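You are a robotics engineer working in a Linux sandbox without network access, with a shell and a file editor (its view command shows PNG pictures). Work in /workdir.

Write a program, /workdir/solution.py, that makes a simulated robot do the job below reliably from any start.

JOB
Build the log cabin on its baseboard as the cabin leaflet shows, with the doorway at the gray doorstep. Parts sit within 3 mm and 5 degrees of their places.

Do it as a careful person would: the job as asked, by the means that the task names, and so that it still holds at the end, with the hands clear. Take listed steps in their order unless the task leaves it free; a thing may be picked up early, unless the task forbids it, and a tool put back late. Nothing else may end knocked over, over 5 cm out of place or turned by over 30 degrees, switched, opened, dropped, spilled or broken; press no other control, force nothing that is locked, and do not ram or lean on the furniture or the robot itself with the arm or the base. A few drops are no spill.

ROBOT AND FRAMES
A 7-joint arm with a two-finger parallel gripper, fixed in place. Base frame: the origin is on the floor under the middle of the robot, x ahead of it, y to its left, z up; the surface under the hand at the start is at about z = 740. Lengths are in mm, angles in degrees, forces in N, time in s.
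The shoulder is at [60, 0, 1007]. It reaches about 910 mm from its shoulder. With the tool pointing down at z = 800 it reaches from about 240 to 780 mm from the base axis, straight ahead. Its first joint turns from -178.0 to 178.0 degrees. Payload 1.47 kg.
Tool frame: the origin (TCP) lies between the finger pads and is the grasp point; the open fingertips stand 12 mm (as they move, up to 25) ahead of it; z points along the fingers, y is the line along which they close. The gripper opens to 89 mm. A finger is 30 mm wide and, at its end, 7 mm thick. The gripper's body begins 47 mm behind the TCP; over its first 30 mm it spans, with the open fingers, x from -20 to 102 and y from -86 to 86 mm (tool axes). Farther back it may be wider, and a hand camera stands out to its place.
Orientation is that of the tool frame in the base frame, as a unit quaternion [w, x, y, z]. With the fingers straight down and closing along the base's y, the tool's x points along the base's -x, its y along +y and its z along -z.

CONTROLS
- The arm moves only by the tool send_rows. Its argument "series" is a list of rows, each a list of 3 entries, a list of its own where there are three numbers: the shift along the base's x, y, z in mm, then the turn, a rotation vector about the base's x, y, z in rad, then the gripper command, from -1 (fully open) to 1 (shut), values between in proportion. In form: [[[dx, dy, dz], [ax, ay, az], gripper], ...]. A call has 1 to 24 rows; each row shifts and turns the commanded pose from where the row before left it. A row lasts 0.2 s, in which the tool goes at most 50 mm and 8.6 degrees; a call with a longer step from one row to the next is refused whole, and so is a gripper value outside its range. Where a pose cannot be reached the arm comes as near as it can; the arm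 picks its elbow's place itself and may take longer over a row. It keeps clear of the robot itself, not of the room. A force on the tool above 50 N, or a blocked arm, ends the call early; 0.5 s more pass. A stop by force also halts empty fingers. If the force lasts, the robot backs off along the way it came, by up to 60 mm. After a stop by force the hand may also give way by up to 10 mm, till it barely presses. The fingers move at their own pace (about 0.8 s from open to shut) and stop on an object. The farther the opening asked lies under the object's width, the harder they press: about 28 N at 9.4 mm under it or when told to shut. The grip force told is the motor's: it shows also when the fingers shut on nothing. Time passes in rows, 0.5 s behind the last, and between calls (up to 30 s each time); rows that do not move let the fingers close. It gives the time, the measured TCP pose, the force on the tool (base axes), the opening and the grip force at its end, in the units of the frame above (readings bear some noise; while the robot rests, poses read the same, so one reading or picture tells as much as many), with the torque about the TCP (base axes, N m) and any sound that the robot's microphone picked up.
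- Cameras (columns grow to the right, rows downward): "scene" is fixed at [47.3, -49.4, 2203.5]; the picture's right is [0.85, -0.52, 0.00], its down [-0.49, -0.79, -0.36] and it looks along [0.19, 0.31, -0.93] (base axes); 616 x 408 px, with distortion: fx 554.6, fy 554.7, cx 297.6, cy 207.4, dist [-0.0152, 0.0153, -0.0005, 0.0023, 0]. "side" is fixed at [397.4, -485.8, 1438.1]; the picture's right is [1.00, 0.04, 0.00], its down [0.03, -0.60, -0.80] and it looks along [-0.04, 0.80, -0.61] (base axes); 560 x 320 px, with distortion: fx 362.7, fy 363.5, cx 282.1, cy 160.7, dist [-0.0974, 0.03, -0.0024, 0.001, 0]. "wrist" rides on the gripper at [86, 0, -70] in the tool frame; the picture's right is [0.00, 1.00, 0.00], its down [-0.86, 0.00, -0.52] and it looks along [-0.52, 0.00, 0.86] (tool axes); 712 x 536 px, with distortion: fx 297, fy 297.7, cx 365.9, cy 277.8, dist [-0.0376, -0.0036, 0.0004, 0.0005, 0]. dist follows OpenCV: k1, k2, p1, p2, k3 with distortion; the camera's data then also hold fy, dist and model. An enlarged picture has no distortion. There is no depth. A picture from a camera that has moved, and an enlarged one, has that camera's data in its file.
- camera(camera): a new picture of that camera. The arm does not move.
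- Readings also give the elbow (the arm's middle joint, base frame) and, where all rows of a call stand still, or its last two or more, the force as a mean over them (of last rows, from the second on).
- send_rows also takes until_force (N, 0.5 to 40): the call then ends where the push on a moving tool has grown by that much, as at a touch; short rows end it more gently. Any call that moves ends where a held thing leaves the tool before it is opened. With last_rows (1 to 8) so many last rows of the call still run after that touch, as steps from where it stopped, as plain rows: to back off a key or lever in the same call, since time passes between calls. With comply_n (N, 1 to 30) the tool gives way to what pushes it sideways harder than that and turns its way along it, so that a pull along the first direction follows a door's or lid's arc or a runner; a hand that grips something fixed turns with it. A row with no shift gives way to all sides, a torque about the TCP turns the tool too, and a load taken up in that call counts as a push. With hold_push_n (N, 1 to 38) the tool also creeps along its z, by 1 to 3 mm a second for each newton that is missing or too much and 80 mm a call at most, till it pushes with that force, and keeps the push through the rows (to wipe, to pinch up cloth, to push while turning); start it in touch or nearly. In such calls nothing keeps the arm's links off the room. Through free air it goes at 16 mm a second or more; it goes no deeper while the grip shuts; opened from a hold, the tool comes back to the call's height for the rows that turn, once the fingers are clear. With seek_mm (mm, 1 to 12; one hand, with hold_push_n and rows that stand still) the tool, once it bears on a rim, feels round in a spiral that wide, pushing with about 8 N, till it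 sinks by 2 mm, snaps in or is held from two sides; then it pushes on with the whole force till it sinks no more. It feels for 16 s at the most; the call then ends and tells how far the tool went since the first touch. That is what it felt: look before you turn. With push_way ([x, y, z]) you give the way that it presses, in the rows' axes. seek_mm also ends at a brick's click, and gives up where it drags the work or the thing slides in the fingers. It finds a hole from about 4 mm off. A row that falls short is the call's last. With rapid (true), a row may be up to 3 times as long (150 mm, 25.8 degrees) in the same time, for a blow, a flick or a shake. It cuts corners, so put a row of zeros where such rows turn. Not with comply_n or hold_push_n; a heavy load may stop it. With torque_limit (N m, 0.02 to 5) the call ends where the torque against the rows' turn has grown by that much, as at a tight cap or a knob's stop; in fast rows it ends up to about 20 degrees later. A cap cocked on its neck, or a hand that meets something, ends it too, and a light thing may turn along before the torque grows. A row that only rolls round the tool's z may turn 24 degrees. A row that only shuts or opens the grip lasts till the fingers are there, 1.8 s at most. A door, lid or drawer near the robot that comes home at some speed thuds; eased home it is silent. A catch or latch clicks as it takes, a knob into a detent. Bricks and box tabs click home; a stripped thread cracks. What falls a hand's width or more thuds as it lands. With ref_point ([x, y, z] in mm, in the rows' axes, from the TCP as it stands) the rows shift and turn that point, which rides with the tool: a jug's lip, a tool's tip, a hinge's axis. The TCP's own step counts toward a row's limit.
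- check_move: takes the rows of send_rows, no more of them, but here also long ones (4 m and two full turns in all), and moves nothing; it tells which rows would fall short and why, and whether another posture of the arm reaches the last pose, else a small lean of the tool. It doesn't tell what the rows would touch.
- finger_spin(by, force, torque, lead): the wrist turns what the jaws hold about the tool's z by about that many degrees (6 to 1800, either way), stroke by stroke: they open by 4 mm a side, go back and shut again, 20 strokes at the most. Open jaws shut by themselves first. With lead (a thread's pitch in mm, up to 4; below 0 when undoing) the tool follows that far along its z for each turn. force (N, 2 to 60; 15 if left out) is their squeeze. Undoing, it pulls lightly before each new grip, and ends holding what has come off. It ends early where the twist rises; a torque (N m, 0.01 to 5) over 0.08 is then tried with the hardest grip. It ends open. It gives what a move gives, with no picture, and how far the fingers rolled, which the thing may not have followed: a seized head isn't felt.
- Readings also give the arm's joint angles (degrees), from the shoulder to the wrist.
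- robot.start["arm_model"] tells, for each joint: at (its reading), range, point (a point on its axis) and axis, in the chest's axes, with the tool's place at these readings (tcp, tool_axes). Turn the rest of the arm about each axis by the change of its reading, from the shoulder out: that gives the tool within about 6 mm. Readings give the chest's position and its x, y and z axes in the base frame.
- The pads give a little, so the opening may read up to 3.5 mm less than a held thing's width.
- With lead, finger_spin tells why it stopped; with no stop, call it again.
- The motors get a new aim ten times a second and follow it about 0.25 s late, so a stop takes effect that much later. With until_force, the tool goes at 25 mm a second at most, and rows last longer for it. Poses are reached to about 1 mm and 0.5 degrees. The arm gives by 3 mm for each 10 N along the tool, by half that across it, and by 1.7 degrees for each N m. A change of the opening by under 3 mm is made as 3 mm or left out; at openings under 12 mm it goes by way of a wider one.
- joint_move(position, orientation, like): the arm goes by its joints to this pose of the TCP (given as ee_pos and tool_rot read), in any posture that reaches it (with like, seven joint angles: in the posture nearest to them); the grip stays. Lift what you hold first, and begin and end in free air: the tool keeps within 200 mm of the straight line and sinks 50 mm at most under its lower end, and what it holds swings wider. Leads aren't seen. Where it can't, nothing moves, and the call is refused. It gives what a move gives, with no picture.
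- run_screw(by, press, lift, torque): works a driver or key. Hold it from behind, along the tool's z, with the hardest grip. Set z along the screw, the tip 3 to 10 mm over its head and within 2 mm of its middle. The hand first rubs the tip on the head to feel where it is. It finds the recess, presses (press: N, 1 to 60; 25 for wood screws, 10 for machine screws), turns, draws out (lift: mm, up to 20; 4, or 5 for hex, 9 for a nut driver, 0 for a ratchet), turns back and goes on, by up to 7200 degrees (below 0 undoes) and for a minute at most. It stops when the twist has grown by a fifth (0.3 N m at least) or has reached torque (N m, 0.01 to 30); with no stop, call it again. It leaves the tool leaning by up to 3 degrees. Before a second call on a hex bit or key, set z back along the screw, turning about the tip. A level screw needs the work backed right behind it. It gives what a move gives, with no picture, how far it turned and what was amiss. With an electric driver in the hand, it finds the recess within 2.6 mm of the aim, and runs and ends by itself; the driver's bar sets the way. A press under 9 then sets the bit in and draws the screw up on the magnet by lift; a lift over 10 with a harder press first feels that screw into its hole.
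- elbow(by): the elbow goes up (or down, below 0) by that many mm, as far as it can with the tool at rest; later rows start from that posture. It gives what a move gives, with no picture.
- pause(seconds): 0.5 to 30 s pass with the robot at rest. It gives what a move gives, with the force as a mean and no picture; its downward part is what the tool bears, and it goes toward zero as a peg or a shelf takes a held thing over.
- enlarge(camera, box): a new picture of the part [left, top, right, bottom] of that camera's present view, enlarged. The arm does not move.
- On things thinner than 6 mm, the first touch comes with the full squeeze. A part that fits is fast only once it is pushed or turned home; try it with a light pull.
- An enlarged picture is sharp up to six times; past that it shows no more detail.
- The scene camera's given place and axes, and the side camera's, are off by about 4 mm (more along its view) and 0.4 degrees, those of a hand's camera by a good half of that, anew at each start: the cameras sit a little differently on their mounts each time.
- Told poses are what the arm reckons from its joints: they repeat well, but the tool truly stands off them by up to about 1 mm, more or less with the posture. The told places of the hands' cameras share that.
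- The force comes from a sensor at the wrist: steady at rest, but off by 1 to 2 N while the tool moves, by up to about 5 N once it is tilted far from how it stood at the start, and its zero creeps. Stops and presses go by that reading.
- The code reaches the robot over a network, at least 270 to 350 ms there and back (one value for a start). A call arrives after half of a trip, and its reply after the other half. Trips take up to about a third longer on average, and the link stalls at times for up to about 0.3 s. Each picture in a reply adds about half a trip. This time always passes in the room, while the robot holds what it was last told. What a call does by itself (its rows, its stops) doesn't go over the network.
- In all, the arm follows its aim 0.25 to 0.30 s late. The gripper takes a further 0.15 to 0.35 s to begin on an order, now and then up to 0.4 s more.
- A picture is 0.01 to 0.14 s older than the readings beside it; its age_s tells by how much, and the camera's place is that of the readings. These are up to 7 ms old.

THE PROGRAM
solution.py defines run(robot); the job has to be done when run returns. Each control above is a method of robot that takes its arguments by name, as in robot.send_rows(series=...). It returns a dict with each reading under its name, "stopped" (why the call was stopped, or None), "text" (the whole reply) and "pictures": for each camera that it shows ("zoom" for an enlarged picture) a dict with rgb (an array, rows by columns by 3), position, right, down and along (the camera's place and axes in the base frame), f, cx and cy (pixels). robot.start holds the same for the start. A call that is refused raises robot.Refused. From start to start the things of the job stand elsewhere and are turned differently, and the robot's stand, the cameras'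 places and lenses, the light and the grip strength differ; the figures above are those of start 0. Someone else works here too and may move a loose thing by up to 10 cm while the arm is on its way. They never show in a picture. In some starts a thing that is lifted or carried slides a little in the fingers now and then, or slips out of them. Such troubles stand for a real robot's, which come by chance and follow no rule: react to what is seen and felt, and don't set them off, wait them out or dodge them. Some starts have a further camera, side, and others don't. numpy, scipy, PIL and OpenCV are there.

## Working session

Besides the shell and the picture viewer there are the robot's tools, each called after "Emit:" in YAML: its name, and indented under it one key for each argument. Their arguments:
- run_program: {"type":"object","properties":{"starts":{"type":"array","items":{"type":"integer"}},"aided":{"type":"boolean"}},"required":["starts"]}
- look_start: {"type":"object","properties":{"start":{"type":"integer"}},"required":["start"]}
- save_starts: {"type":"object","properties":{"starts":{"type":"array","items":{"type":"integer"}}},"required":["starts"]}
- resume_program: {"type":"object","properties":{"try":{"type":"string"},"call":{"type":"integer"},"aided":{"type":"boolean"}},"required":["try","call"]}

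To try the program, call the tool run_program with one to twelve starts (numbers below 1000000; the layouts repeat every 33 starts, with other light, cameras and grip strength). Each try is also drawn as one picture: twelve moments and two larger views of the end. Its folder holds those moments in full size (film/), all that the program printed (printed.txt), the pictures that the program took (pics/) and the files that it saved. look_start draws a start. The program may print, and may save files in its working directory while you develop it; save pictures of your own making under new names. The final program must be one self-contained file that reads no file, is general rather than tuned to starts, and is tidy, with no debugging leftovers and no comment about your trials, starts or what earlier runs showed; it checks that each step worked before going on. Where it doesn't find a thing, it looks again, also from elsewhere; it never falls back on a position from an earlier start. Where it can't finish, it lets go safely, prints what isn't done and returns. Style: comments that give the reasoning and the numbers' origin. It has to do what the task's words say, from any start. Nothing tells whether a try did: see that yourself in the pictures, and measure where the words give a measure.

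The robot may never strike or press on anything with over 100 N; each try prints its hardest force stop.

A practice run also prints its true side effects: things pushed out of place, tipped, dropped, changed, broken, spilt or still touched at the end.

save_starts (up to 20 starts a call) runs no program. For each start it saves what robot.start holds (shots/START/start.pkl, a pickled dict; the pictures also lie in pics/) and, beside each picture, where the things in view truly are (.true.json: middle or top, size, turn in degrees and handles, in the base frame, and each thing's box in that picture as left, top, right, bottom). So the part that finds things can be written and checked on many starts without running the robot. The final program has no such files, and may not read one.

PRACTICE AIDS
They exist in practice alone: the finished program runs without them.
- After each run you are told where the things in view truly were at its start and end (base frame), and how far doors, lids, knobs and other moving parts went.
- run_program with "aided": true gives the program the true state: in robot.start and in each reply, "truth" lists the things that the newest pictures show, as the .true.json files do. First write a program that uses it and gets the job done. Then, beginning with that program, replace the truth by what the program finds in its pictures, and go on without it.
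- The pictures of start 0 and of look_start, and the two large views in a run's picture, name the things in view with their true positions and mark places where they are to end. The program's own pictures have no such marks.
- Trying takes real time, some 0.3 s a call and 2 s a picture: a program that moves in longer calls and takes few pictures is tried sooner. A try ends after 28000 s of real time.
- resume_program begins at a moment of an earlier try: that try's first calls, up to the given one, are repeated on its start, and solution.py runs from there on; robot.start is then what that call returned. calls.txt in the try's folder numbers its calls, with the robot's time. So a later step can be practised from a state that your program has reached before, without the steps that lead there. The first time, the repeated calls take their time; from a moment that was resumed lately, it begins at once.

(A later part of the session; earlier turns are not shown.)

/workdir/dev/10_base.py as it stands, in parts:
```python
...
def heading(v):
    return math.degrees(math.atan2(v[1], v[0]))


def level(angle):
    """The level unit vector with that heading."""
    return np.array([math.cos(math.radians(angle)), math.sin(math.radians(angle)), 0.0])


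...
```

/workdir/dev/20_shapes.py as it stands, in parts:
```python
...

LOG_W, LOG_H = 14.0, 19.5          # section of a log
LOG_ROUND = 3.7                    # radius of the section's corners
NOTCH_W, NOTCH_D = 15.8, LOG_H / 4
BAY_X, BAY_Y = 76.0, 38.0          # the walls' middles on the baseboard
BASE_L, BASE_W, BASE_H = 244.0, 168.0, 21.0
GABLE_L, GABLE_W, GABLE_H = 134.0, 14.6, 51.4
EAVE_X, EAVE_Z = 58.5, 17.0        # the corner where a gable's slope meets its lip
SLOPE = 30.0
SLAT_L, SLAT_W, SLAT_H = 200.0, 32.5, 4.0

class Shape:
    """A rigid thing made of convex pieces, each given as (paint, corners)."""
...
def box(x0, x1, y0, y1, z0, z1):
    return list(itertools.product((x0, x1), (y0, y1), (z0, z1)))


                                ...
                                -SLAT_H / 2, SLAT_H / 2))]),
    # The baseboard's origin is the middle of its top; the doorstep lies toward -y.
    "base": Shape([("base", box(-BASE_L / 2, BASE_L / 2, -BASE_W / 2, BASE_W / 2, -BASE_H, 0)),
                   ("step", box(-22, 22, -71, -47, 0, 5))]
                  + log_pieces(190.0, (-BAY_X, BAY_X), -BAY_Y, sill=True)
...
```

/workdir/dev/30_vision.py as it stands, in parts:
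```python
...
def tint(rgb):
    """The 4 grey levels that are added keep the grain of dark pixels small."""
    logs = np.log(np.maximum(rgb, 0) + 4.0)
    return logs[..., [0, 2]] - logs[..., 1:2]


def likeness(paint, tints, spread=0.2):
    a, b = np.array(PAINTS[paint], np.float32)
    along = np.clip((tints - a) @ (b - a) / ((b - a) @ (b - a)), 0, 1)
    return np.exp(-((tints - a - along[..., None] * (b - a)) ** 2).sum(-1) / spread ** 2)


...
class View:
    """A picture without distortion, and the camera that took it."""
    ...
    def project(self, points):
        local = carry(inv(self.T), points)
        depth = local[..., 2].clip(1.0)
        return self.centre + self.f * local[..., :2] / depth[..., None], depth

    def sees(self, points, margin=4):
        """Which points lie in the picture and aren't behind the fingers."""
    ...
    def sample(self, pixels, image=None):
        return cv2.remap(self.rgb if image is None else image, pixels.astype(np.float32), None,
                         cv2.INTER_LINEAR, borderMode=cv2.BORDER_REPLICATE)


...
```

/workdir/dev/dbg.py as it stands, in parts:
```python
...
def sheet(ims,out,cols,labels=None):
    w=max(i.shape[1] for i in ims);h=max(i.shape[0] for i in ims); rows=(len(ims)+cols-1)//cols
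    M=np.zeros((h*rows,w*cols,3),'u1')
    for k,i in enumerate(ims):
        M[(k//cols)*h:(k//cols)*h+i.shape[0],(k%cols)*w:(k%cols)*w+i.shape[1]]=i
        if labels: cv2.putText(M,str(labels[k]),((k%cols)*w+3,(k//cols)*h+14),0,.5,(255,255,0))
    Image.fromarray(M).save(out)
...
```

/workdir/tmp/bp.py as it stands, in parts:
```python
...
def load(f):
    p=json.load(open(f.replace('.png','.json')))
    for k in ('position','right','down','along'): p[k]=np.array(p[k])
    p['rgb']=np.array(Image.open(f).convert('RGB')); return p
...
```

```bash
cd /workdir && cat dev/30_vision.py dev/dbg.py dev/load.py dev/xlib.py dev/e3.py
```

```text
# ---------------------------------------------------------------- pictures

# The hand's camera in the tool frame, as the robot's data give it.
EYE = frame(np.c_[[0, 1, 0], unit([-0.856, 0, -0.517]), unit([-0.517, 0, 0.856])],
            [85.8, 0.0, -70.7])
# Paints as ranges of (ln R/G, ln B/G), which shading hardly changes: from the
# lit to the shaded look, read off pictures that were balanced on the baseboard.
PAINTS = {
    "log": ((0.40, -0.45), (0.70, -0.65)),
    "gable": ((0.26, -0.70), (0.60, -0.85)),
    "slat": ((-0.30, -0.18), (-0.90, -0.62)),
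    "base": ((-0.22, -0.55), (-0.35, -0.85)),
    "step": ((-0.03, -0.03), (0.0, 0.0)),
    "board": ((0.06, -0.20), (0.13, -0.36)),
    "table": ((-0.20, 0.14), (-0.45, 0.32)),
}
BASE_TINT = np.array([-0.25, -0.60])


def tint(rgb):
    """The 4 grey levels that are added keep the grain of dark pixels small."""
    logs = np.log(np.maximum(rgb, 0) + 4.0)
    return logs[..., [0, 2]] - logs[..., 1:2]


def likeness(paint, tints, spread=0.2):
    a, b = np.array(PAINTS[paint], np.float32)
    along = np.clip((tints - a) @ (b - a) / ((b - a) @ (b - a)), 0, 1)
    return np.exp(-((tints - a - along[..., None] * (b - a)) ** 2).sum(-1) / spread ** 2)


def tip_ahead(opening):
    """The fingertips' lead over the TCP: they swing on 42 mm links, from 12 to 24.4 mm."""
    return -17.2 + math.sqrt(42.0 ** 2 - ((opening - 28.0) / 2) ** 2) if opening > 28 else 24.6


class View:
    """A picture without distortion, and the camera that took it."""

    def __init__(self, picture, opening=None, mount=np.eye(4), cast=np.zeros(2)):
        self.f, self.centre = picture["f"], np.array([picture["cx"], picture["cy"]])
        rgb = np.asarray(picture["rgb"], np.float32)
        self.known = np.ones(rgb.shape[:2], np.float32)
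        if picture.get("dist") is not None:
            told = np.array([[self.f, 0, self.centre[0]], [0, picture["fy"], self.centre[1]],
                             [0, 0, 1]])
            ideal = told.copy()
            ideal[1, 1] = self.f
            rgb, self.known = (cv2.undistort(image, told, np.array(picture["dist"], float),
                                             None, ideal) for image in (rgb, self.known))
        self.rgb = cv2.GaussianBlur(rgb, (0, 0), 0.7)
        axes = Rotation.from_matrix(np.c_[picture["right"], picture["down"], picture["along"]])
        self.told = frame(axes.as_matrix(), picture["position"])
        self.T = self.told @ mount
        self.cast = cast
        self.opening = opening     # None for a fixed camera

    @property
    def eye(self):
        return self.T[:3, 3]

    @property
    def tool(self):
        return self.told @ inv(EYE)

    def project(self, points):
        local = carry(inv(self.T), points)
        depth = local[..., 2].clip(1.0)
        return self.centre + self.f * local[..., :2] / depth[..., None], depth

    def sees(self, points, margin=4):
        """Which points lie in the picture and aren't behind the fingers."""
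        pixels, depth = self.project(points)
        size = np.array(self.rgb.shape[1::-1])
        seen = (depth > 20) & ((pixels > margin) & (pixels < size - 1 - margin)).all(-1)
        if self.opening is not None:
            eye, local = carry(inv(self.tool), self.eye), carry(inv(self.tool), points)
            reach = np.minimum(1, (tip_ahead(self.opening) + 3 - eye[2])
                               / (local[..., 2] - eye[2]).clip(1e-3))
            seen &= eye[0] + reach * (local[..., 0] - eye[0]) > 20
        return seen

    def sample(self, pixels, image=None):
        return cv2.remap(self.rgb if image is None else image, pixels.astype(np.float32), None,
                         cv2.INTER_LINEAR, borderMode=cv2.BORDER_REPLICATE)


class Edges:
    """A body's visible edge points in a view, each with the picture's edges across it."""

    def __init__(self, body, view, others, reach):
        shape, R = body.shape, body.T[:3, :3]
        at, a, b = carry(body.T, shape.at), shape.side_a @ R.T, shape.side_b @ R.T
        sight = unit(at - view.eye)
        swap = ((a - b) * sight).sum(1) > 0
        a, b = np.where(swap[:, None], b, a), np.where(swap[:, None], a, b)
        face_a, face_b = -(a * sight).sum(1), -(b * sight).sum(1)
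        outline = (face_a > 0) & (face_b <= 0)
        # The light comes from above: a crease shows where its faces rise differently.
        crease = (face_b > 0.15) & ((a * b).sum(1) < 0.7) & (abs(a[:, 2] - b[:, 2]) > 0.4)
        keep = np.flatnonzero((outline | crease) & view.sees(at))
        for other in others:
            keep = keep[other.hits(view.eye, at[keep]) < 0]
        self.view, self.at, self.span = view, at[keep], shape.span[keep]
        self.count = len(keep)
        if not self.count:
            return
        a, b, sight, outline, face_a = a[keep], b[keep], sight[keep], outline[keep], face_a[keep]
        tangent = shape.tangent[keep] @ R.T
        self.span = self.span * np.linalg.norm(np.cross(tangent, sight), axis=1)
        # `across` is square to the edge and to the sight line, and leads away from face a.
        self.across = unit(np.cross(tangent, sight))
        over_a = np.cross(tangent, a)
        over_a *= -np.sign((over_a * b).sum(1, keepdims=True))
        self.across *= -np.sign((self.across * over_a).sum(1, keepdims=True) + 1e-9)
        paints = np.array(shape.paints)[shape.piece[keep]]
        alike = ~outline
        for other in others:
            behind = other.hits(view.eye, self.at + self.across + 300 * sight)
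            alike |= (behind >= 0) & (np.array(other.shape.paints)[behind] == paints)
        brighter = np.where(outline, 0, np.sign(a[:, 2] - b[:, 2]))
        shaded = outline & (a[:, 2] < 0.1) & (face_a > 0.12)
        self._search(reach, paints, alike, brighter, shaded)
        self.sure = ~alike
        # The foot of a steep face runs into its own shadow, so it is a poor measure.
        self.worth = self.span * np.where(shaded, 0.15, 1.0)

    def _search(self, reach, paints, alike, brighter, shaded):
        view = self.view
        pixels, depth = view.project(self.at)
        self.grain = depth / view.f                              # mm for a pixel
        pitch = max(np.median(self.grain), 0.2)
        way = view.project(self.at + pitch * self.across)[0] - pixels
        n = int(reach / pitch) + 6
        steps = np.arange(-n, n + 1)
        line = pixels[:, None] + steps[None, :, None] * way[:, None]
        aside = way[:, None, ::-1] * [1.5, -1.5]
        rgb = sum(view.sample(line + k * aside) for k in (-1, 0, 1)) / 3
        rise = np.linalg.norm(rgb[:, 2:] - rgb[:, :-2], axis=2)
        before, peak, after = rise[:, 2:-4], rise[:, 3:-3], rise[:, 4:-2]
        self.offsets = pitch * (steps[4:-4] + np.clip(
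            0.5 * (after - before) / np.maximum(2 * peak - before - after, 1e-3), -0.5, 0.5))
        inner = (rgb[:, 1:-7] + rgb[:, 2:-6]) / 2
        outer = (rgb[:, 6:-2] + rgb[:, 7:-1]) / 2
        contrast = np.linalg.norm(np.log((inner + 15) / (outer + 15)), axis=2)
        step_down = (inner - outer).sum(2) > 0
        dark = np.clip((48 - inner.max(2)) / 22, 0, 1)
        like_in, like_out = np.zeros((2,) + peak.shape)
        for paint in set(paints):
            rows = paints == paint
            like_in[rows] = likeness(paint, tint(inner[rows]) - view.cast)
            like_out[rows] = likeness(paint, tint(outer[rows]) - view.cast)
        # An outline has the part's paint inside and another outside. A steep
        # face may be nearly black, and is darker than the ground behind it.
        trust = np.where(shaded[:, None], np.maximum(like_in, dark) * np.where(step_down, 0.2, 1),
                         np.maximum(like_in, 0.25 * dark)) * (1 - 0.9 * like_out)
        order = np.where(brighter[:, None] == 0, 0.3, 0.6 * (step_down == (brighter[:, None] > 0)))
        trust = np.where(alike[:, None], order * np.maximum(like_in, like_out), trust)
        self.weights = (trust * contrast ** 2 / (contrast ** 2 + 0.25 ** 2)
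                        * ((peak > before) & (peak >= after) & (peak > 3)))

    def pull(self, moved, width):
        """Mean offset and weight of the picture's edges near points that have `moved` across."""
        width = np.maximum(width, 0.7 * self.grain)[:, None]
        gaps = self.offsets - moved[:, None]
        near = self.weights * np.exp(-0.5 * (gaps / width) ** 2)
        total = near.sum(1)
        return (near * gaps).sum(1) / (total + 1e-9), total / (total + 0.15)


def fit(bodies, views, slack, others=(), reach=(6, 3, 1.5), about=None, mount_slack=None):
    """Moves the bodies as one until their edges lie on the pictures' edges.

    slack: how far (mm and degrees, in the frame `about`) they are expected to be off.
    With mount_slack the camera's seat on the hand is fitted too, and returned.
    Sets each body's match.
    """
    about = bodies[0].T.copy() if about is None else about
    starts, seats = [b.T for b in bodies], [v.T for v in views]
    everything = list(bodies) + [b for b in others if b not in bodies]
    stiffness = np.r_[slack, np.full(6, 1e-6) if mount_slack is None else mount_slack] ** -2.0
    change = np.zeros(12)
    for limit in reach:
        seen = [(b, Edges(b, v, everything, limit)) for b in bodies for v in views]
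        seen = [(b, e) for b, e in seen if e.count]
        here = about @ untwist(change[:6])
        slopes = [np.c_[_slopes(e, here), -_slopes(e, e.view.T)] for _, e in seen]
        step = np.zeros(12)
        for width in limit * np.array([0.6, 0.45, 0.35, 0.25, 0.18, 0.18]):
            normal, side = np.diag(stiffness), -stiffness * (change + step)
            for (_, e), slope in zip(seen, slopes):
                gap, weight = e.pull(slope @ step, width)
                # Neighbouring points err alike: 8 mm of edge count as one measurement.
                weight = weight * e.worth / 8 / (0.15 ** 2 + (0.4 * e.grain) ** 2)
                normal, side = normal + (slope.T * weight) @ slope, side + slope.T @ (weight * gap)
            step += np.linalg.solve(normal, side)
        change += step
        for body, start in zip(bodies, starts):
            body.T = about @ untwist(change[:6]) @ inv(about) @ start
        for view, seat in zip(views, seats):
            view.T = seat @ untwist(change[6:])
    for body in bodies:
        found, total = 0.0, 15.0   # a scrap of outline proves little
        for (owner, e), slope in zip(seen, slopes):
            if owner is body:
                found += (e.pull(slope @ step, 0.4)[1] * e.span)[e.sure].sum()
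                total += e.span[e.sure].sum()
        body.match = found / total
    return untwist(change[6:])


def _slopes(edges, T):
    """How far each point moves across its edge for 1 mm or 1 degree of a twist in frame T."""
    moment = np.radians(np.cross(edges.at - T[:3, 3], edges.across))
    return np.c_[edges.across @ T[:3, :3], moment @ T[:3, :3]]


import glob, json, os, pickle, time
from PIL import Image
np.set_printoptions(precision=2,suppress=True,linewidth=200)
def loadpic(f):
    p=json.load(open(f.replace('.png','.json')))
    p['rgb']=np.array(Image.open(f).convert('RGB')); return p
def overlay(view,bodies,others=(),s=1.5,gam=0.7):
    im=cv2.resize((255*(view.rgb.clip(0,255)/255)**gam).astype('u1'),None,fx=s,fy=s,interpolation=cv2.INTER_CUBIC)
    for b in bodies:
        e=Edges(b,view,list(bodies)+list(others),1.5)
        if not e.count: continue
        g,w=e.pull(np.zeros(e.count),0.4)
        for u,ww,su in zip(view.project(e.at)[0],w,e.sure):
            c=((0,255,0) if su else (0,255,255)) if ww>.4 else ((255,0,0) if su else (255,0,255))
            cv2.circle(im,tuple(int(x) for x in ((u+.5)*s-.5)*16),16,c,-1,cv2.LINE_AA,4)
    return im
def sheet(ims,out,cols,labels=None):
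    w=max(i.shape[1] for i in ims);h=max(i.shape[0] for i in ims); rows=(len(ims)+cols-1)//cols
    M=np.zeros((h*rows,w*cols,3),'u1')
    for k,i in enumerate(ims):
        M[(k//cols)*h:(k//cols)*h+i.shape[0],(k%cols)*w:(k%cols)*w+i.shape[1]]=i
        if labels: cv2.putText(M,str(labels[k]),((k%cols)*w+3,(k//cols)*h+14),0,.5,(255,255,0))
    Image.fromarray(M).save(out)
def desc(b):
    T=b.T; return '%s %s yaw %.1f pitch %.1f roll %.1f m %.2f'%(b.kind,b.middle.round(1),heading(T[:3,0]),math.degrees(math.asin(T[2,0])),math.degrees(math.atan2(T[2,1],T[2,2])),b.match)
import glob as _g
for _f in sorted(_g.glob('/workdir/dev/[0-9][0-9]_*.py'))+['/workdir/dev/dbg.py']: exec(compile(open(_f).read(),_f,'exec'))
import numpy as np, time, json, math, pickle
from scipy.spatial.transform import Rotation as Rot
from PIL import Image
np.set_printoptions(precision=2,suppress=True,linewidth=200)
def quat_R(q): return Rot.from_quat([q[1],q[2],q[3],q[0]]).as_matrix()
def rv(v): return Rot.from_rotvec(v).as_matrix()
def down(yaw,pitch=0,roll=0):
    """tool x toward yaw; pitch>0: camera up (fingers point toward +x side); roll about tool x"""
    a=math.radians(yaw)
    R=np.array([[math.cos(a),math.sin(a),0],[math.sin(a),-math.cos(a),0],[0,0,-1]])
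    return R@rv([math.radians(roll),0,0])@rv([0,math.radians(pitch),0])
def gcmd(mm): return float(np.clip(1-2*mm/89.,-1,1))
class X:
    def __init__(s,robot):
        s.r=robot; s.st=robot.start; s.g=-1
    @property
    def p(s): return np.array(s.st['ee_pos'],float)
    @property
    def R(s): return quat_R(s.st['tool_rot'])
    def rows(s,rows,**k):
        for i in range(0,len(rows),24):
            s.st=s.r.send_rows(series=rows[i:i+24],**k)
            if s.st['stopped']: print('STOP',s.st['stopped']); break
        return s.st
    def go(s,p,R=None,v=45,w=8,**k):
        R=s.R if R is None else R
        d=np.array(p,float)-s.p; a=Rot.from_matrix(R@s.R.T).as_rotvec()
        n=max(1,int(math.ceil(max(np.linalg.norm(d)/v,np.degrees(np.linalg.norm(a))/w))))
        return s.rows([[(d/n).tolist(),(a/n).tolist(),s.g]]*n,**k)
    def grip(s,mm):
        s.g=gcmd(mm); return s.rows([[[0,0,0],[0,0,0],s.g]])
    def info(s,t=''):
        print(t,s.st['clock'],s.p,s.st['tool_rot'],'F',s.st['contact_force'],'op',s.st['opening'],s.st['grip_force'],'J',s.st['joint angles'])
    def cam(s,c='wrist'): return s.r.camera(camera=c)['pictures'][c]
    def zoom(s,box,c='wrist'): return s.r.enlarge(camera=c,box=[int(b) for b in box])['pictures']['zoom']
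def proj(pic,P):
    d=np.atleast_2d(P)-pic['position']; z=d@pic['along']
    return np.c_[pic['cx']+pic['f']*(d@pic['right'])/z,pic['cy']+pic['f']*(d@pic['down'])/z]
def zoom_on(x,pic,P,r,c='wrist'):
    u=proj(pic,P)[0]; k=r*pic['f']/((np.array(P)-pic['position'])@pic['along'])
    h,w=pic['rgb'].shape[:2]
    return x.zoom([max(0,u[0]-k),max(0,u[1]-k*h/w),min(w,u[0]+k),min(h,u[1]+k*h/w)],c)
CAM=np.array([86,0,-70.]); CAL=np.array([-.52,0,.854])
def view(x,P,yaw,pitch,dist):
    R=down(yaw,pitch); p=np.array(P)-R@CAL*dist-R@CAM
    return p,R
def wrap(a): return (a+180)%360-180
def polar_go(x,az,r,z,yawrel,pitch):
    p=x.p; R=x.R
    az0=math.degrees(math.atan2(p[1],p[0]-60)); r0=math.hypot(p[0]-60,p[1])
    yaw0=math.degrees(math.atan2(R[1,1],R[0,1]))+90
    rel0=wrap(yaw0-az0); j7=x.st['joint angles'][6]
    if abs(rel0+j7)>180: rel0-=math.copysign(360,rel0+j7)
    pit0=math.degrees(math.asin(R[2,0]))
    a=np.array([az0,r0,p[2],rel0,pit0]); b=np.array([az,r,z,yawrel,pitch]); d=b-a
    n=int(math.ceil(max(1,math.hypot(math.hypot(math.radians(d[0])*max(r,r0),d[1]),d[2])/42,math.hypot(d[0]+d[3],d[4])/7.5)))
    rows=[]
    for i in range(1,n+1):
        q=a+d*i/n; t=math.radians(q[0])
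        p1=np.array([60+q[1]*math.cos(t),q[1]*math.sin(t),q[2]]); R1=down(q[0]+q[3],q[4])
        rows.append([(p1-p).tolist(),Rot.from_matrix(R1@R.T).as_rotvec().tolist(),x.g]); p,R=p1,R1
    x.rows(rows)
def run(robot):
    x=X(robot); log=[]
    bb=[t for t in robot.start['truth'] if 'baseb' in t['name']][0]
    c=np.array(bb['centre']); nrm=45 if bb['yaw']>-75 else 0
    def shot(tag,box=None):
        pic=x.cam() if box is None else x.zoom(box)
        log.append(dict(tag=tag,pic={k:v for k,v in pic.items() if k!='rgb'},st={k:v for k,v in x.st.items() if k!='pictures'})); return pic
    az0=math.degrees(math.atan2(x.p[1],x.p[0]-60))
    azs=nrm+np.array([-60,-30,0,30,60])+ (8 if nrm else 5)
    if az0>nrm: azs=azs[::-1]
    for az in azs: polar_go(x,az,340,1040,0,0); shot('s')
    for az in azs[::-1]: polar_go(x,az,520,1040,0,15); shot('s')
    for dy,pitch,dist in ((0,25,260),(0,-5,240),(80,20,260),(80,-5,240),(-80,-5,240),(-80,20,260)):
        yaw=bb['yaw']+90+dy
        p,R=view(x,[c[0],c[1],765],yaw,pitch,dist); p=p-R[:,0]*(25 if dy else 10)
        az=math.degrees(math.atan2(p[1],p[0]-60))
        polar_go(x,az,math.hypot(p[0]-60,p[1]),p[2],wrap(yaw-az),pitch); shot('c',[130,10,600,364])
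    pickle.dump(log,open('log.pkl','wb'))
```

View /workdir/start0/pics/000_scene.png

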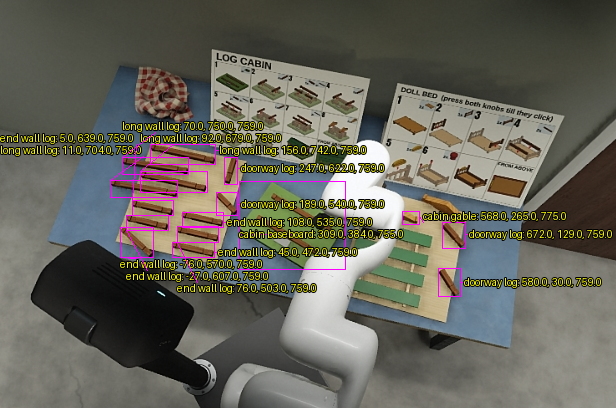

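View /workdir/tmp/sc0.png

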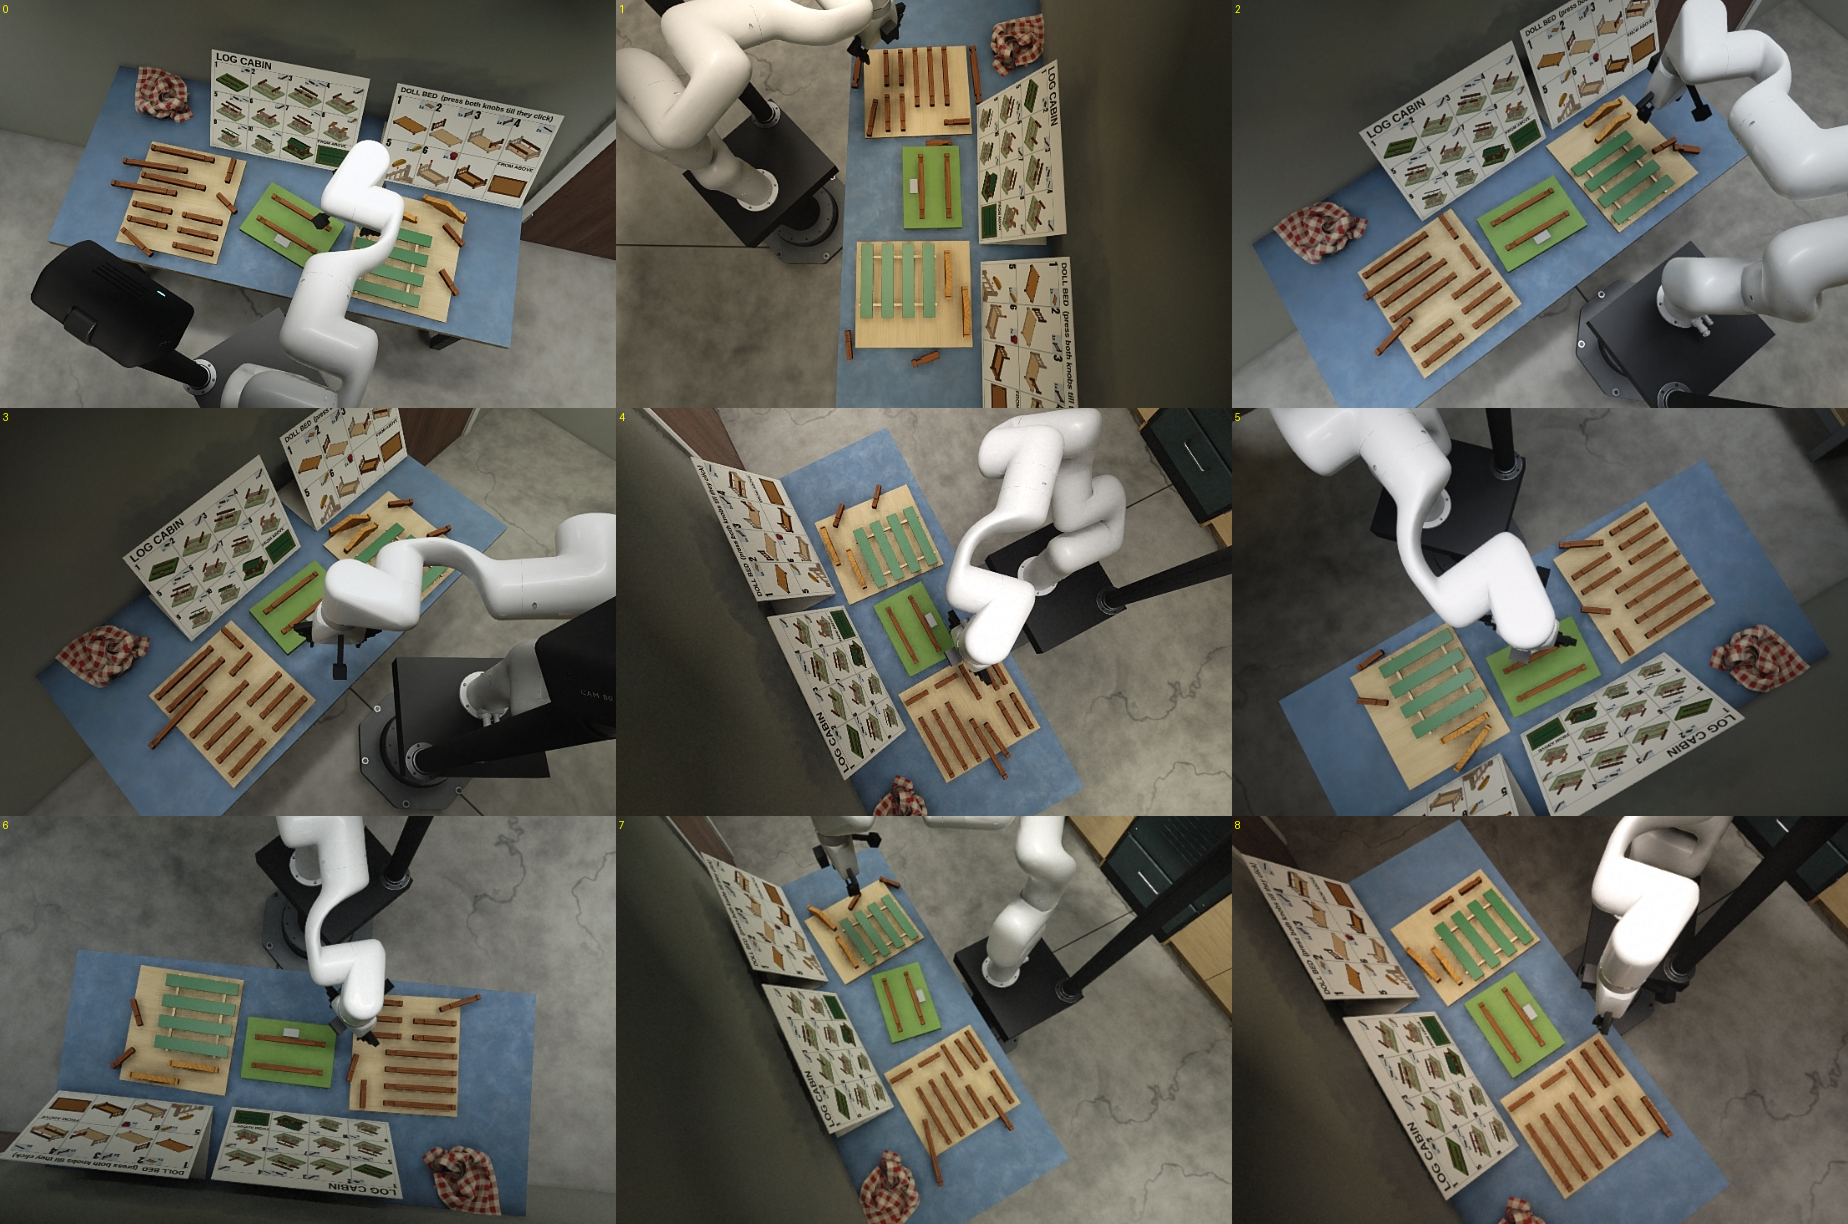

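```bash
cd /workdir && cat shots/1/pics/000_scene.true.json | head -c 2500; echo; ls shots/1/pics runs/006_start1 runs/006_start1/pics runs/005_start13/pics; python3 - <<'E'
import pickle
s=pickle.load(open('shots/1/start.pkl','rb'))
for k,v in s.items():
    if k!='pictures': print(k,str(v)[:1800])
E
```

```text
{"time_s": 0.0, "things": [{"name": "cabin baseboard", "centre": [410.0, 372.0, 755.0], "size": [244.0, 168.0, 31.0], "yaw": -43.0, "tilt": 0, "foot_top_z": [740.0, 771.0], "box": [286, 146, 347, 229]}, {"name": "end wall log", "centre": [-14.0, 467.0, 747.0], "size": [114.0, 14.0, 20.0], "yaw": -50.0, "tilt": 90, "foot_top_z": [740.0, 754.0], "box": [235, 56, 246, 89]}, {"name": "end wall log", "centre": [137.0, 392.0, 759.0], "size": [114.0, 14.0, 20.0], "yaw": 127.0, "tilt": 0, "foot_top_z": [749.0, 768.0], "box": [250, 99, 262, 137]}, {"name": "doorway log", "centre": [329.0, 482.0, 747.0], "size": [75.0, 14.0, 20.0], "yaw": -130.0, "tilt": 90, "foot_top_z": [740.0, 754.0], "box": [310, 139, 335, 146]}, {"name": "doorway log", "centre": [322.0, 563.0, 759.0], "size": [75.0, 14.0, 20.0], "yaw": 48.0, "tilt": 0, "foot_top_z": [749.0, 768.0], "box": [328, 118, 354, 125]}, {"name": "long wall log", "centre": [133.0, 577.0, 759.0], "size": [190.0, 14.0, 20.0], "yaw": -42.0, "tilt": 0, "foot_top_z": [749.0, 768.0], "box": [296, 47, 304, 107]}, {"name": "end wall log", "centre": [49.0, 532.0, 759.0], "size": [114.0, 14.0, 20.0], "yaw": -42.0, "tilt": 0, "foot_top_z": [749.0, 768.0], "box": [267, 50, 274, 87]}, {"name": "end wall log", "centre": [158.0, 435.0, 759.0], "size": [114.0, 14.0, 20.0], "yaw": -42.0, "tilt": 0, "foot_top_z": [749.0, 768.0], "box": [268, 94, 274, 132]}, {"name": "doorway log", "centre": [566.0, -98.0, 750.0], "size": [75.0, 14.0, 20.0], "yaw":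 -37.0, "tilt": 0, "foot_top_z": [740.0, 759.0], "box": [229, 330, 237, 360]}, {"name": "doorway log", "centre": [738.0, 26.0, 747.0], "size": [75.0, 14.0, 20.0], "yaw": 65.0, "tilt": 90, "foot_top_z": [740.0, 754.0], "box": [295, 351, 324, 368]}, {"name": "long wall log", "centre": [163.0, 611.0, 759.0], "size": [190.0, 14.0, 20.0], "yaw": -42.0, "tilt": 0, "foot_top_z": [749.0, 768.0], "box": [311, 46, 319, 107]}, {"name": "end wall log", "centre": [79.0, 566.0, 759.0], "size": [114.0, 14.0, 20.0], "yaw": -42.0, "tilt": 0, "foot_top_z": [749.0, 768.0], "box": [282, 49, 288, 86]}, {"name": "end wall log", "centre": [188.0, 469.0, 759.0], "size": [114.0, 14.0, 20.0], "yaw": -42.0, "tilt": 0, "foot_top_z": [749.0, 768.0], "box": [283, 93, 290, 131]}, {"name": "long wall log", "centre": [193.0, 645.0, 759.0], "size": [190.0, 14.0, 20.0], "yaw": -42.0, "tilt": 0, "foot_top_z": [749.0, 768.0], "box": [325, 45, 334, 106]}, {"name": "long wall log", "centre": [251.0, 718.0, 747.0], "size": [190.0, 14.0
runs/005_start13/pics:
000_scene.json
000_scene.png
000_side.json
000_side.png
000_wrist.json
000_wrist.png
006_wrist.json
006_wrist.png
008_zoom.json
008_zoom.png
012_wrist.json
012_wrist.png
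013_zoom.json
013_zoom.png
017_wrist.json
017_wrist.png
018_zoom.json
018_zoom.png
022_wrist.json
022_wrist.png
023_zoom.json
023_zoom.png
026_wrist.json
026_wrist.png
028_zoom.json
028_zoom.png
032_wrist.json
032_wrist.png
033_zoom.json
033_zoom.png
037_wrist.json
037_wrist.png
038_zoom.json
038_zoom.png
041_wrist.json
041_wrist.png
042_zoom.json
042_zoom.png
046_wrist.json
046_wrist.png
047_zoom.json
047_zoom.png
050_wrist.json
050_wrist.png
051_zoom.json
051_zoom.png
052_zoom.json
052_zoom.png
054_zoom.json
054_zoom.png
055_zoom.json
055_zoom.png
059_side.json
059_side.png
060_zoom.json
060_zoom.png
062_side.json
062_side.png
063_zoom.json
063_zoom.png
067_side.json
067_side.png
068_zoom.json
068_zoom.png
071_side.json
071_side.png
072_zoom.json
072_zoom.png

runs/006_start1:
calls.txt
film
film.png
log.pkl
pics
printed.txt
solution.py

runs/006_start1/pics:
000_scene.json
000_scene.png
000_side.json
000_side.png
000_wrist.json
000_wrist.png
002_wrist.json
002_wrist.png
005_wrist.json
005_wrist.png
007_wrist.json
007_wrist.png
010_wrist.json
010_wrist.png
012_wrist.json
012_wrist.png
015_wrist.json
015_wrist.png
017_wrist.json
017_wrist.png
020_wrist.json
020_wrist.png
022_wrist.json
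022_wrist.png
025_wrist.json
025_wrist.png
027_zoom.json
027_zoom.png
030_zoom.json
030_zoom.png
033_zoom.json
033_zoom.png
035_zoom.json
035_zoom.png
038_zoom.json
038_zoom.png
040_zoom.json
040_zoom.png

shots/1/pics:
000_scene.json
000_scene.png
000_scene.true.json
000_side.json
000_side.png
000_side.true.json
000_wrist.json
000_wrist.png
000_wrist.true.json
stopped None
text clock: 0.0
ee_pos: [103.9, 479.2, 999.9]
tool_rot: [0.0, 0.0, 1.0, 0.001]
contact_force: [0.0, 0.0, 0.0]
ft_torque: [0.0, 0.0, 0.0]
opening: 88.8
grip_force: 0.2
joint angles: [83.5, 1.0, 1.3, 110.3, 0.0, 68.6, -95.2]
elbow: [65.2, 58.0, 1299.0]
chest position: [0.0, 0.1, 1006.9]
chest axes: [[1.0, 0.0, 0.0], [0.0, 1.0, 0.0], [0.0, 0.0, 1.0]]
clock 0.0
ee_pos [103.9, 479.2, 999.9]
tool_rot [0.0, 0.0, 1.0, 0.001]
contact_force [0.0, 0.0, 0.0]
ft_torque [0.0, 0.0, 0.0]
opening 88.8
grip_force 0.2
joint angles [83.5, 1.0, 1.3, 110.3, 0.0, 68.6, -95.2]
elbow [65.2, 58.0, 1299.0]
chest position [0.0, 0.1, 1006.9]
chest axes [[1.0, 0.0, 0.0], [0.0, 1.0, 0.0], [0.0, 0.0, 1.0]]
arm_model {'at': [83.45, 1.04, 1.31, 110.27, 0.0, 68.64, -95.22], 'range': [[-175.0, 175.0], [-116.0, 118.0], [-175.0, 175.0], [-3.0, 181.0], [-175.0, 175.0], [-95.0, 178.0], [-175.0, 175.0]], 'point': [[60.0, 0.0, 0.0], [60.0, 0.0, 0.0], [60.6, 5.3, 293.0], [65.4, 57.6, 292.0], [97.1, 403.4, 239.7], [97.1, 403.4, 239.7], [104.0, 479.1, 142.8]], 'axis': [[0.0, 0.0, 1.0], [-0.9935, 0.1141, 0.0], [0.0021, 0.0181, 0.9998], [-0.9958, 0.0914, 0.0004], [0.085, 0.9277, -0.3634], [-0.9958, 0.0914, 0.0005], [-0.0004, 0.0009, -1.0]], 'slides': [False, False, False, False, False, False, False], 'tcp': [104.0, 479.3, -7.0], 'tool_axes': [[-1.0, 0.0003, 0.0004], [0.0003, 1.0, 0.0009], [-0.0004, 0.0009, -1.0]]}
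```

```bash
cd /workdir && python3 - <<'E'
s=open('dev/20_shapes.py').read()
s=s.replace('''LOG_W, LOG_H = 14.0, 19.5          # section of a log
LOG_ROUND = 3.7 ''','''LOG_W, LOG_H = 14.2, 19.5          # section of a log
LOG_ROUND = 3.4 ''')
s=s.replace("NOTCH_W, NOTCH_D = 15.8, LOG_H / 4","NOTCH_W, NOTCH_D = 16.2, LOG_H / 4")
s=s.replace("BASE_L, BASE_W, BASE_H = 244.0, 168.0, 21.0\n","BASE_H = 21.2                      # from the table to the sills' middle\n")
s=s.replace("GABLE_L, GABLE_W, GABLE_H = 134.0, 14.6, 51.4","GABLE_L, GABLE_W, GABLE_H = 134.0, 14.4, 51.2")
s=s.replace("EAVE_X, EAVE_Z = 58.5, 17.0 ","EAVE_X, EAVE_Z = 58.3, 17.3 ")
s=s.replace("200.0, 32.5, 4.0","200.0, 32.6, 4.8")
s=s.replace('''    # The baseboard's origin is the middle of its top; the doorstep lies toward -y.
    "base": Shape([("base", box(-BASE_L / 2, BASE_L / 2, -BASE_W / 2, BASE_W / 2, -BASE_H, 0)),
                   ("step", box(-22, 22, -71, -47, 0, 5))]''','''    # The baseboard's origin lies between its two sills; the doorstep is toward -y.
    "base": Shape([("base", box(-121.8, 121.8, -91.8, 75.6, -BASE_H, -1.5)),
                   ("step", box(-21.2, 21.2, -71.2, -48.8, -1.5, 5.7))]''')
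open('dev/20_shapes.py','w').write(s)
s=open('dev/30_vision.py').read()
s=s.replace('''    """The fingertips' lead over the TCP: they swing on 42 mm links, from 12 to 24.4 mm."""
    return -17.2 + math.sqrt(42.0 ** 2 - ((opening - 28.0) / 2) ** 2) if opening > 28 else 24.6''','''    """The fingertips' lead over the TCP: on 55 mm links they swing from 12 (open) to 25 mm."""
    return math.sqrt(55.0 ** 2 - (opening / 2 - 9.0) ** 2) - 30.0''')
open('dev/30_vision.py','w').write(s)
E
cat > tmp/t2.py <<'E'
exec(open('/workdir/dev/load.py').read())
ims=[]
for n in range(33):
    st=pickle.load(open(f'shots/{n}/start.pkl','rb'))
    v=View(st['pictures']['scene'])
    xs=np.arange(-600,1200,6.);ys=np.arange(-900,1300,6.)
    P=np.stack(np.broadcast_arrays(xs[None],ys[:,None],740.),-1)
    px,_=v.project(P); rgb=v.sample(px); ok=v.sees(P)
    t=tint(rgb)
    m=((likeness('table',t,0.16)>.5)&ok&(rgb.max(2)>30)).astype('u1')
    m=cv2.morphologyEx(m,cv2.MORPH_OPEN,np.ones((4,4)))
    pts=P[m>0][:,:2].astype('f4')
    r=cv2.minAreaRect(pts)
    bb=[t for t in json.load(open(f'shots/{n}/pics/000_scene.true.json'))['things'] if 'baseb' in t['name']]
    c,(w,h),a=r
    if w<h: w,h,a=h,w,a+90
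    nrm=level(a+90); nrm*=np.sign(nrm[:2]@c)
    print(n,np.round(c),round(w),round(h),'normal',round(heading(nrm),1),'front',round(nrm[:2]@c-h/2-60*nrm[0]),'side',round(np.cross(nrm,UP)[:2]@(np.array(c)-[60,0])), bb and (np.round([(np.array(bb[0]['centre'][:2])-c)@u[:2] for u in (np.cross(nrm,UP),nrm)]),bb[0]['yaw']))
    im=(rgb*ok[...,None]).astype('u1'); im[m>0]=im[m>0]//2+np.array([0,0,120],'u1')
    cv2.polylines(im,[np.int32((cv2.boxPoints(r)-[-600,-900])/6)],True,(255,0,0))
    ims.append(im[::-1])
sheet(ims,'tmp/a.png',7,range(33))
E
python3 tmp/t2.py
```

```text
0 [368. 488.] 1280 595 normal 45.3 front 266 side -125 (array([  32., -115.]), -64.0)
1 [434. 414.] 1210 581 normal 44.1 front 266 side -37 (array([ 13., -46.]), -43.0)
2 [558. 174.] 1284 600 normal -0.0 front 198 side -174 (array([  -5., -109.]), -95.0)
3 [342. 516.] 1281 594 normal 45.0 front 267 side -165 (array([  6., -59.]), -49.0)
4 [552. -21.] 1266 588 normal -0.0 front 198 side 21 (array([  8., -79.]), -89.0)
5 [418. 451.] 1280 598 normal 44.7 front 272 side -69 (array([ 13., -53.]), -49.0)
6 [491. 430.] 1290 598 normal 45.0 front 310 side 0 (array([ 10., -73.]), -46.0)
7 [498. -39.] 1290 600 normal -0.0 front 138 side 39 (array([ 11., -99.]), -101.0)
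8 [369. 492.] 1260 590 normal 45.0 front 272 side -129 (array([ 17., -89.]), -45.0)
9 [549. 153.] 1230 594 normal -0.0 front 192 side -153 (array([ 47., -43.]), -94.0)
10 [552. 135.] 1278 600 normal -0.0 front 192 side -135 (array([ 13., -52.]), -85.0)
11 [510. 132.] 1272 600 normal -0.0 front 150 side -132 (array([ 17., -66.]), -87.0)
12 [132. 993.] 48 30 normal 90.0 front 978 side 72 (array([ 187., -620.]), -43.0)
13 [412. 444.] 1300 609 normal 44.5 front 257 side -70 (array([  -4., -101.]), -41.0)
14 [494. 493.] 1247 598 normal 45.0 front 356 side -42 (array([-26., -79.]), -41.0)
15 [402. 513.] 1277 590 normal 45.0 front 310 side -121 (array([ -2., -73.]), -49.0)
16 [424. 526.] 1283 594 normal 44.5 front 331 side -120 (array([   3., -101.]), -45.0)
17 [473. 448.] 1281 598 normal 45.0 front 310 side -25 (array([ 19., -88.]), -54.0)
18 [558. 126.] 1272 588 normal -0.0 front 204 side -126 (array([  3., -62.]), -90.0)
19 [384. 576.] 1281 602 normal 45.0 front 335 side -178 (array([ 19., -95.]), -43.0)
20 [369. 546.] 1277 590 normal 45.0 front 310 side -168 (array([ 12., -81.]), -43.0)
21 [552. 168.] 1272 588 normal -0.0 front 198 side -168 (array([ -0., -68.]), -88.0)
22 [507. -21.] 1278 594 normal -0.0 front 150 side 21 (array([ 22., -83.]), -95.0)
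23 [492. 132.] 1284 600 normal -0.0 front 132 side -132 (array([ 25., -90.]), -93.0)
24 [504. 147.] 1194 588 normal -0.0 front 150 side -147 (array([  38., -102.]), -89.0)
25 [465. 468.] 1243 590 normal 45.0 front 322 side -45 (array([-15., -66.]), -46.0)
26 [555. 120.] 1272 594 normal -0.0 front 198 side -120 (array([  1., -95.]), -93.0)
27 [419. 505.] 1286 602 normal 45.0 front 310 side -104 (array([ -2., -49.]), -38.0)
28 [344. 524.] 1273 590 normal 45.0 front 276 side -170 (array([  -5., -122.]), -48.0)
29 [513.  81.] 1278 486 normal -0.0 front 210 side -81 (array([ 19., -49.]), -90.0)
30 [369. 549.] 1273 594 normal 45.0 front 310 side -170 (array([   1., -110.]), -49.0)
31 [480. 522.] 1281 594 normal 45.0 front 369 side -72 (array([ -2., -95.]), -43.0)
32 [446. 554.] 1273 590 normal 45.0 front 369 side -119 (array([ 13., -99.]), -44.0)
```

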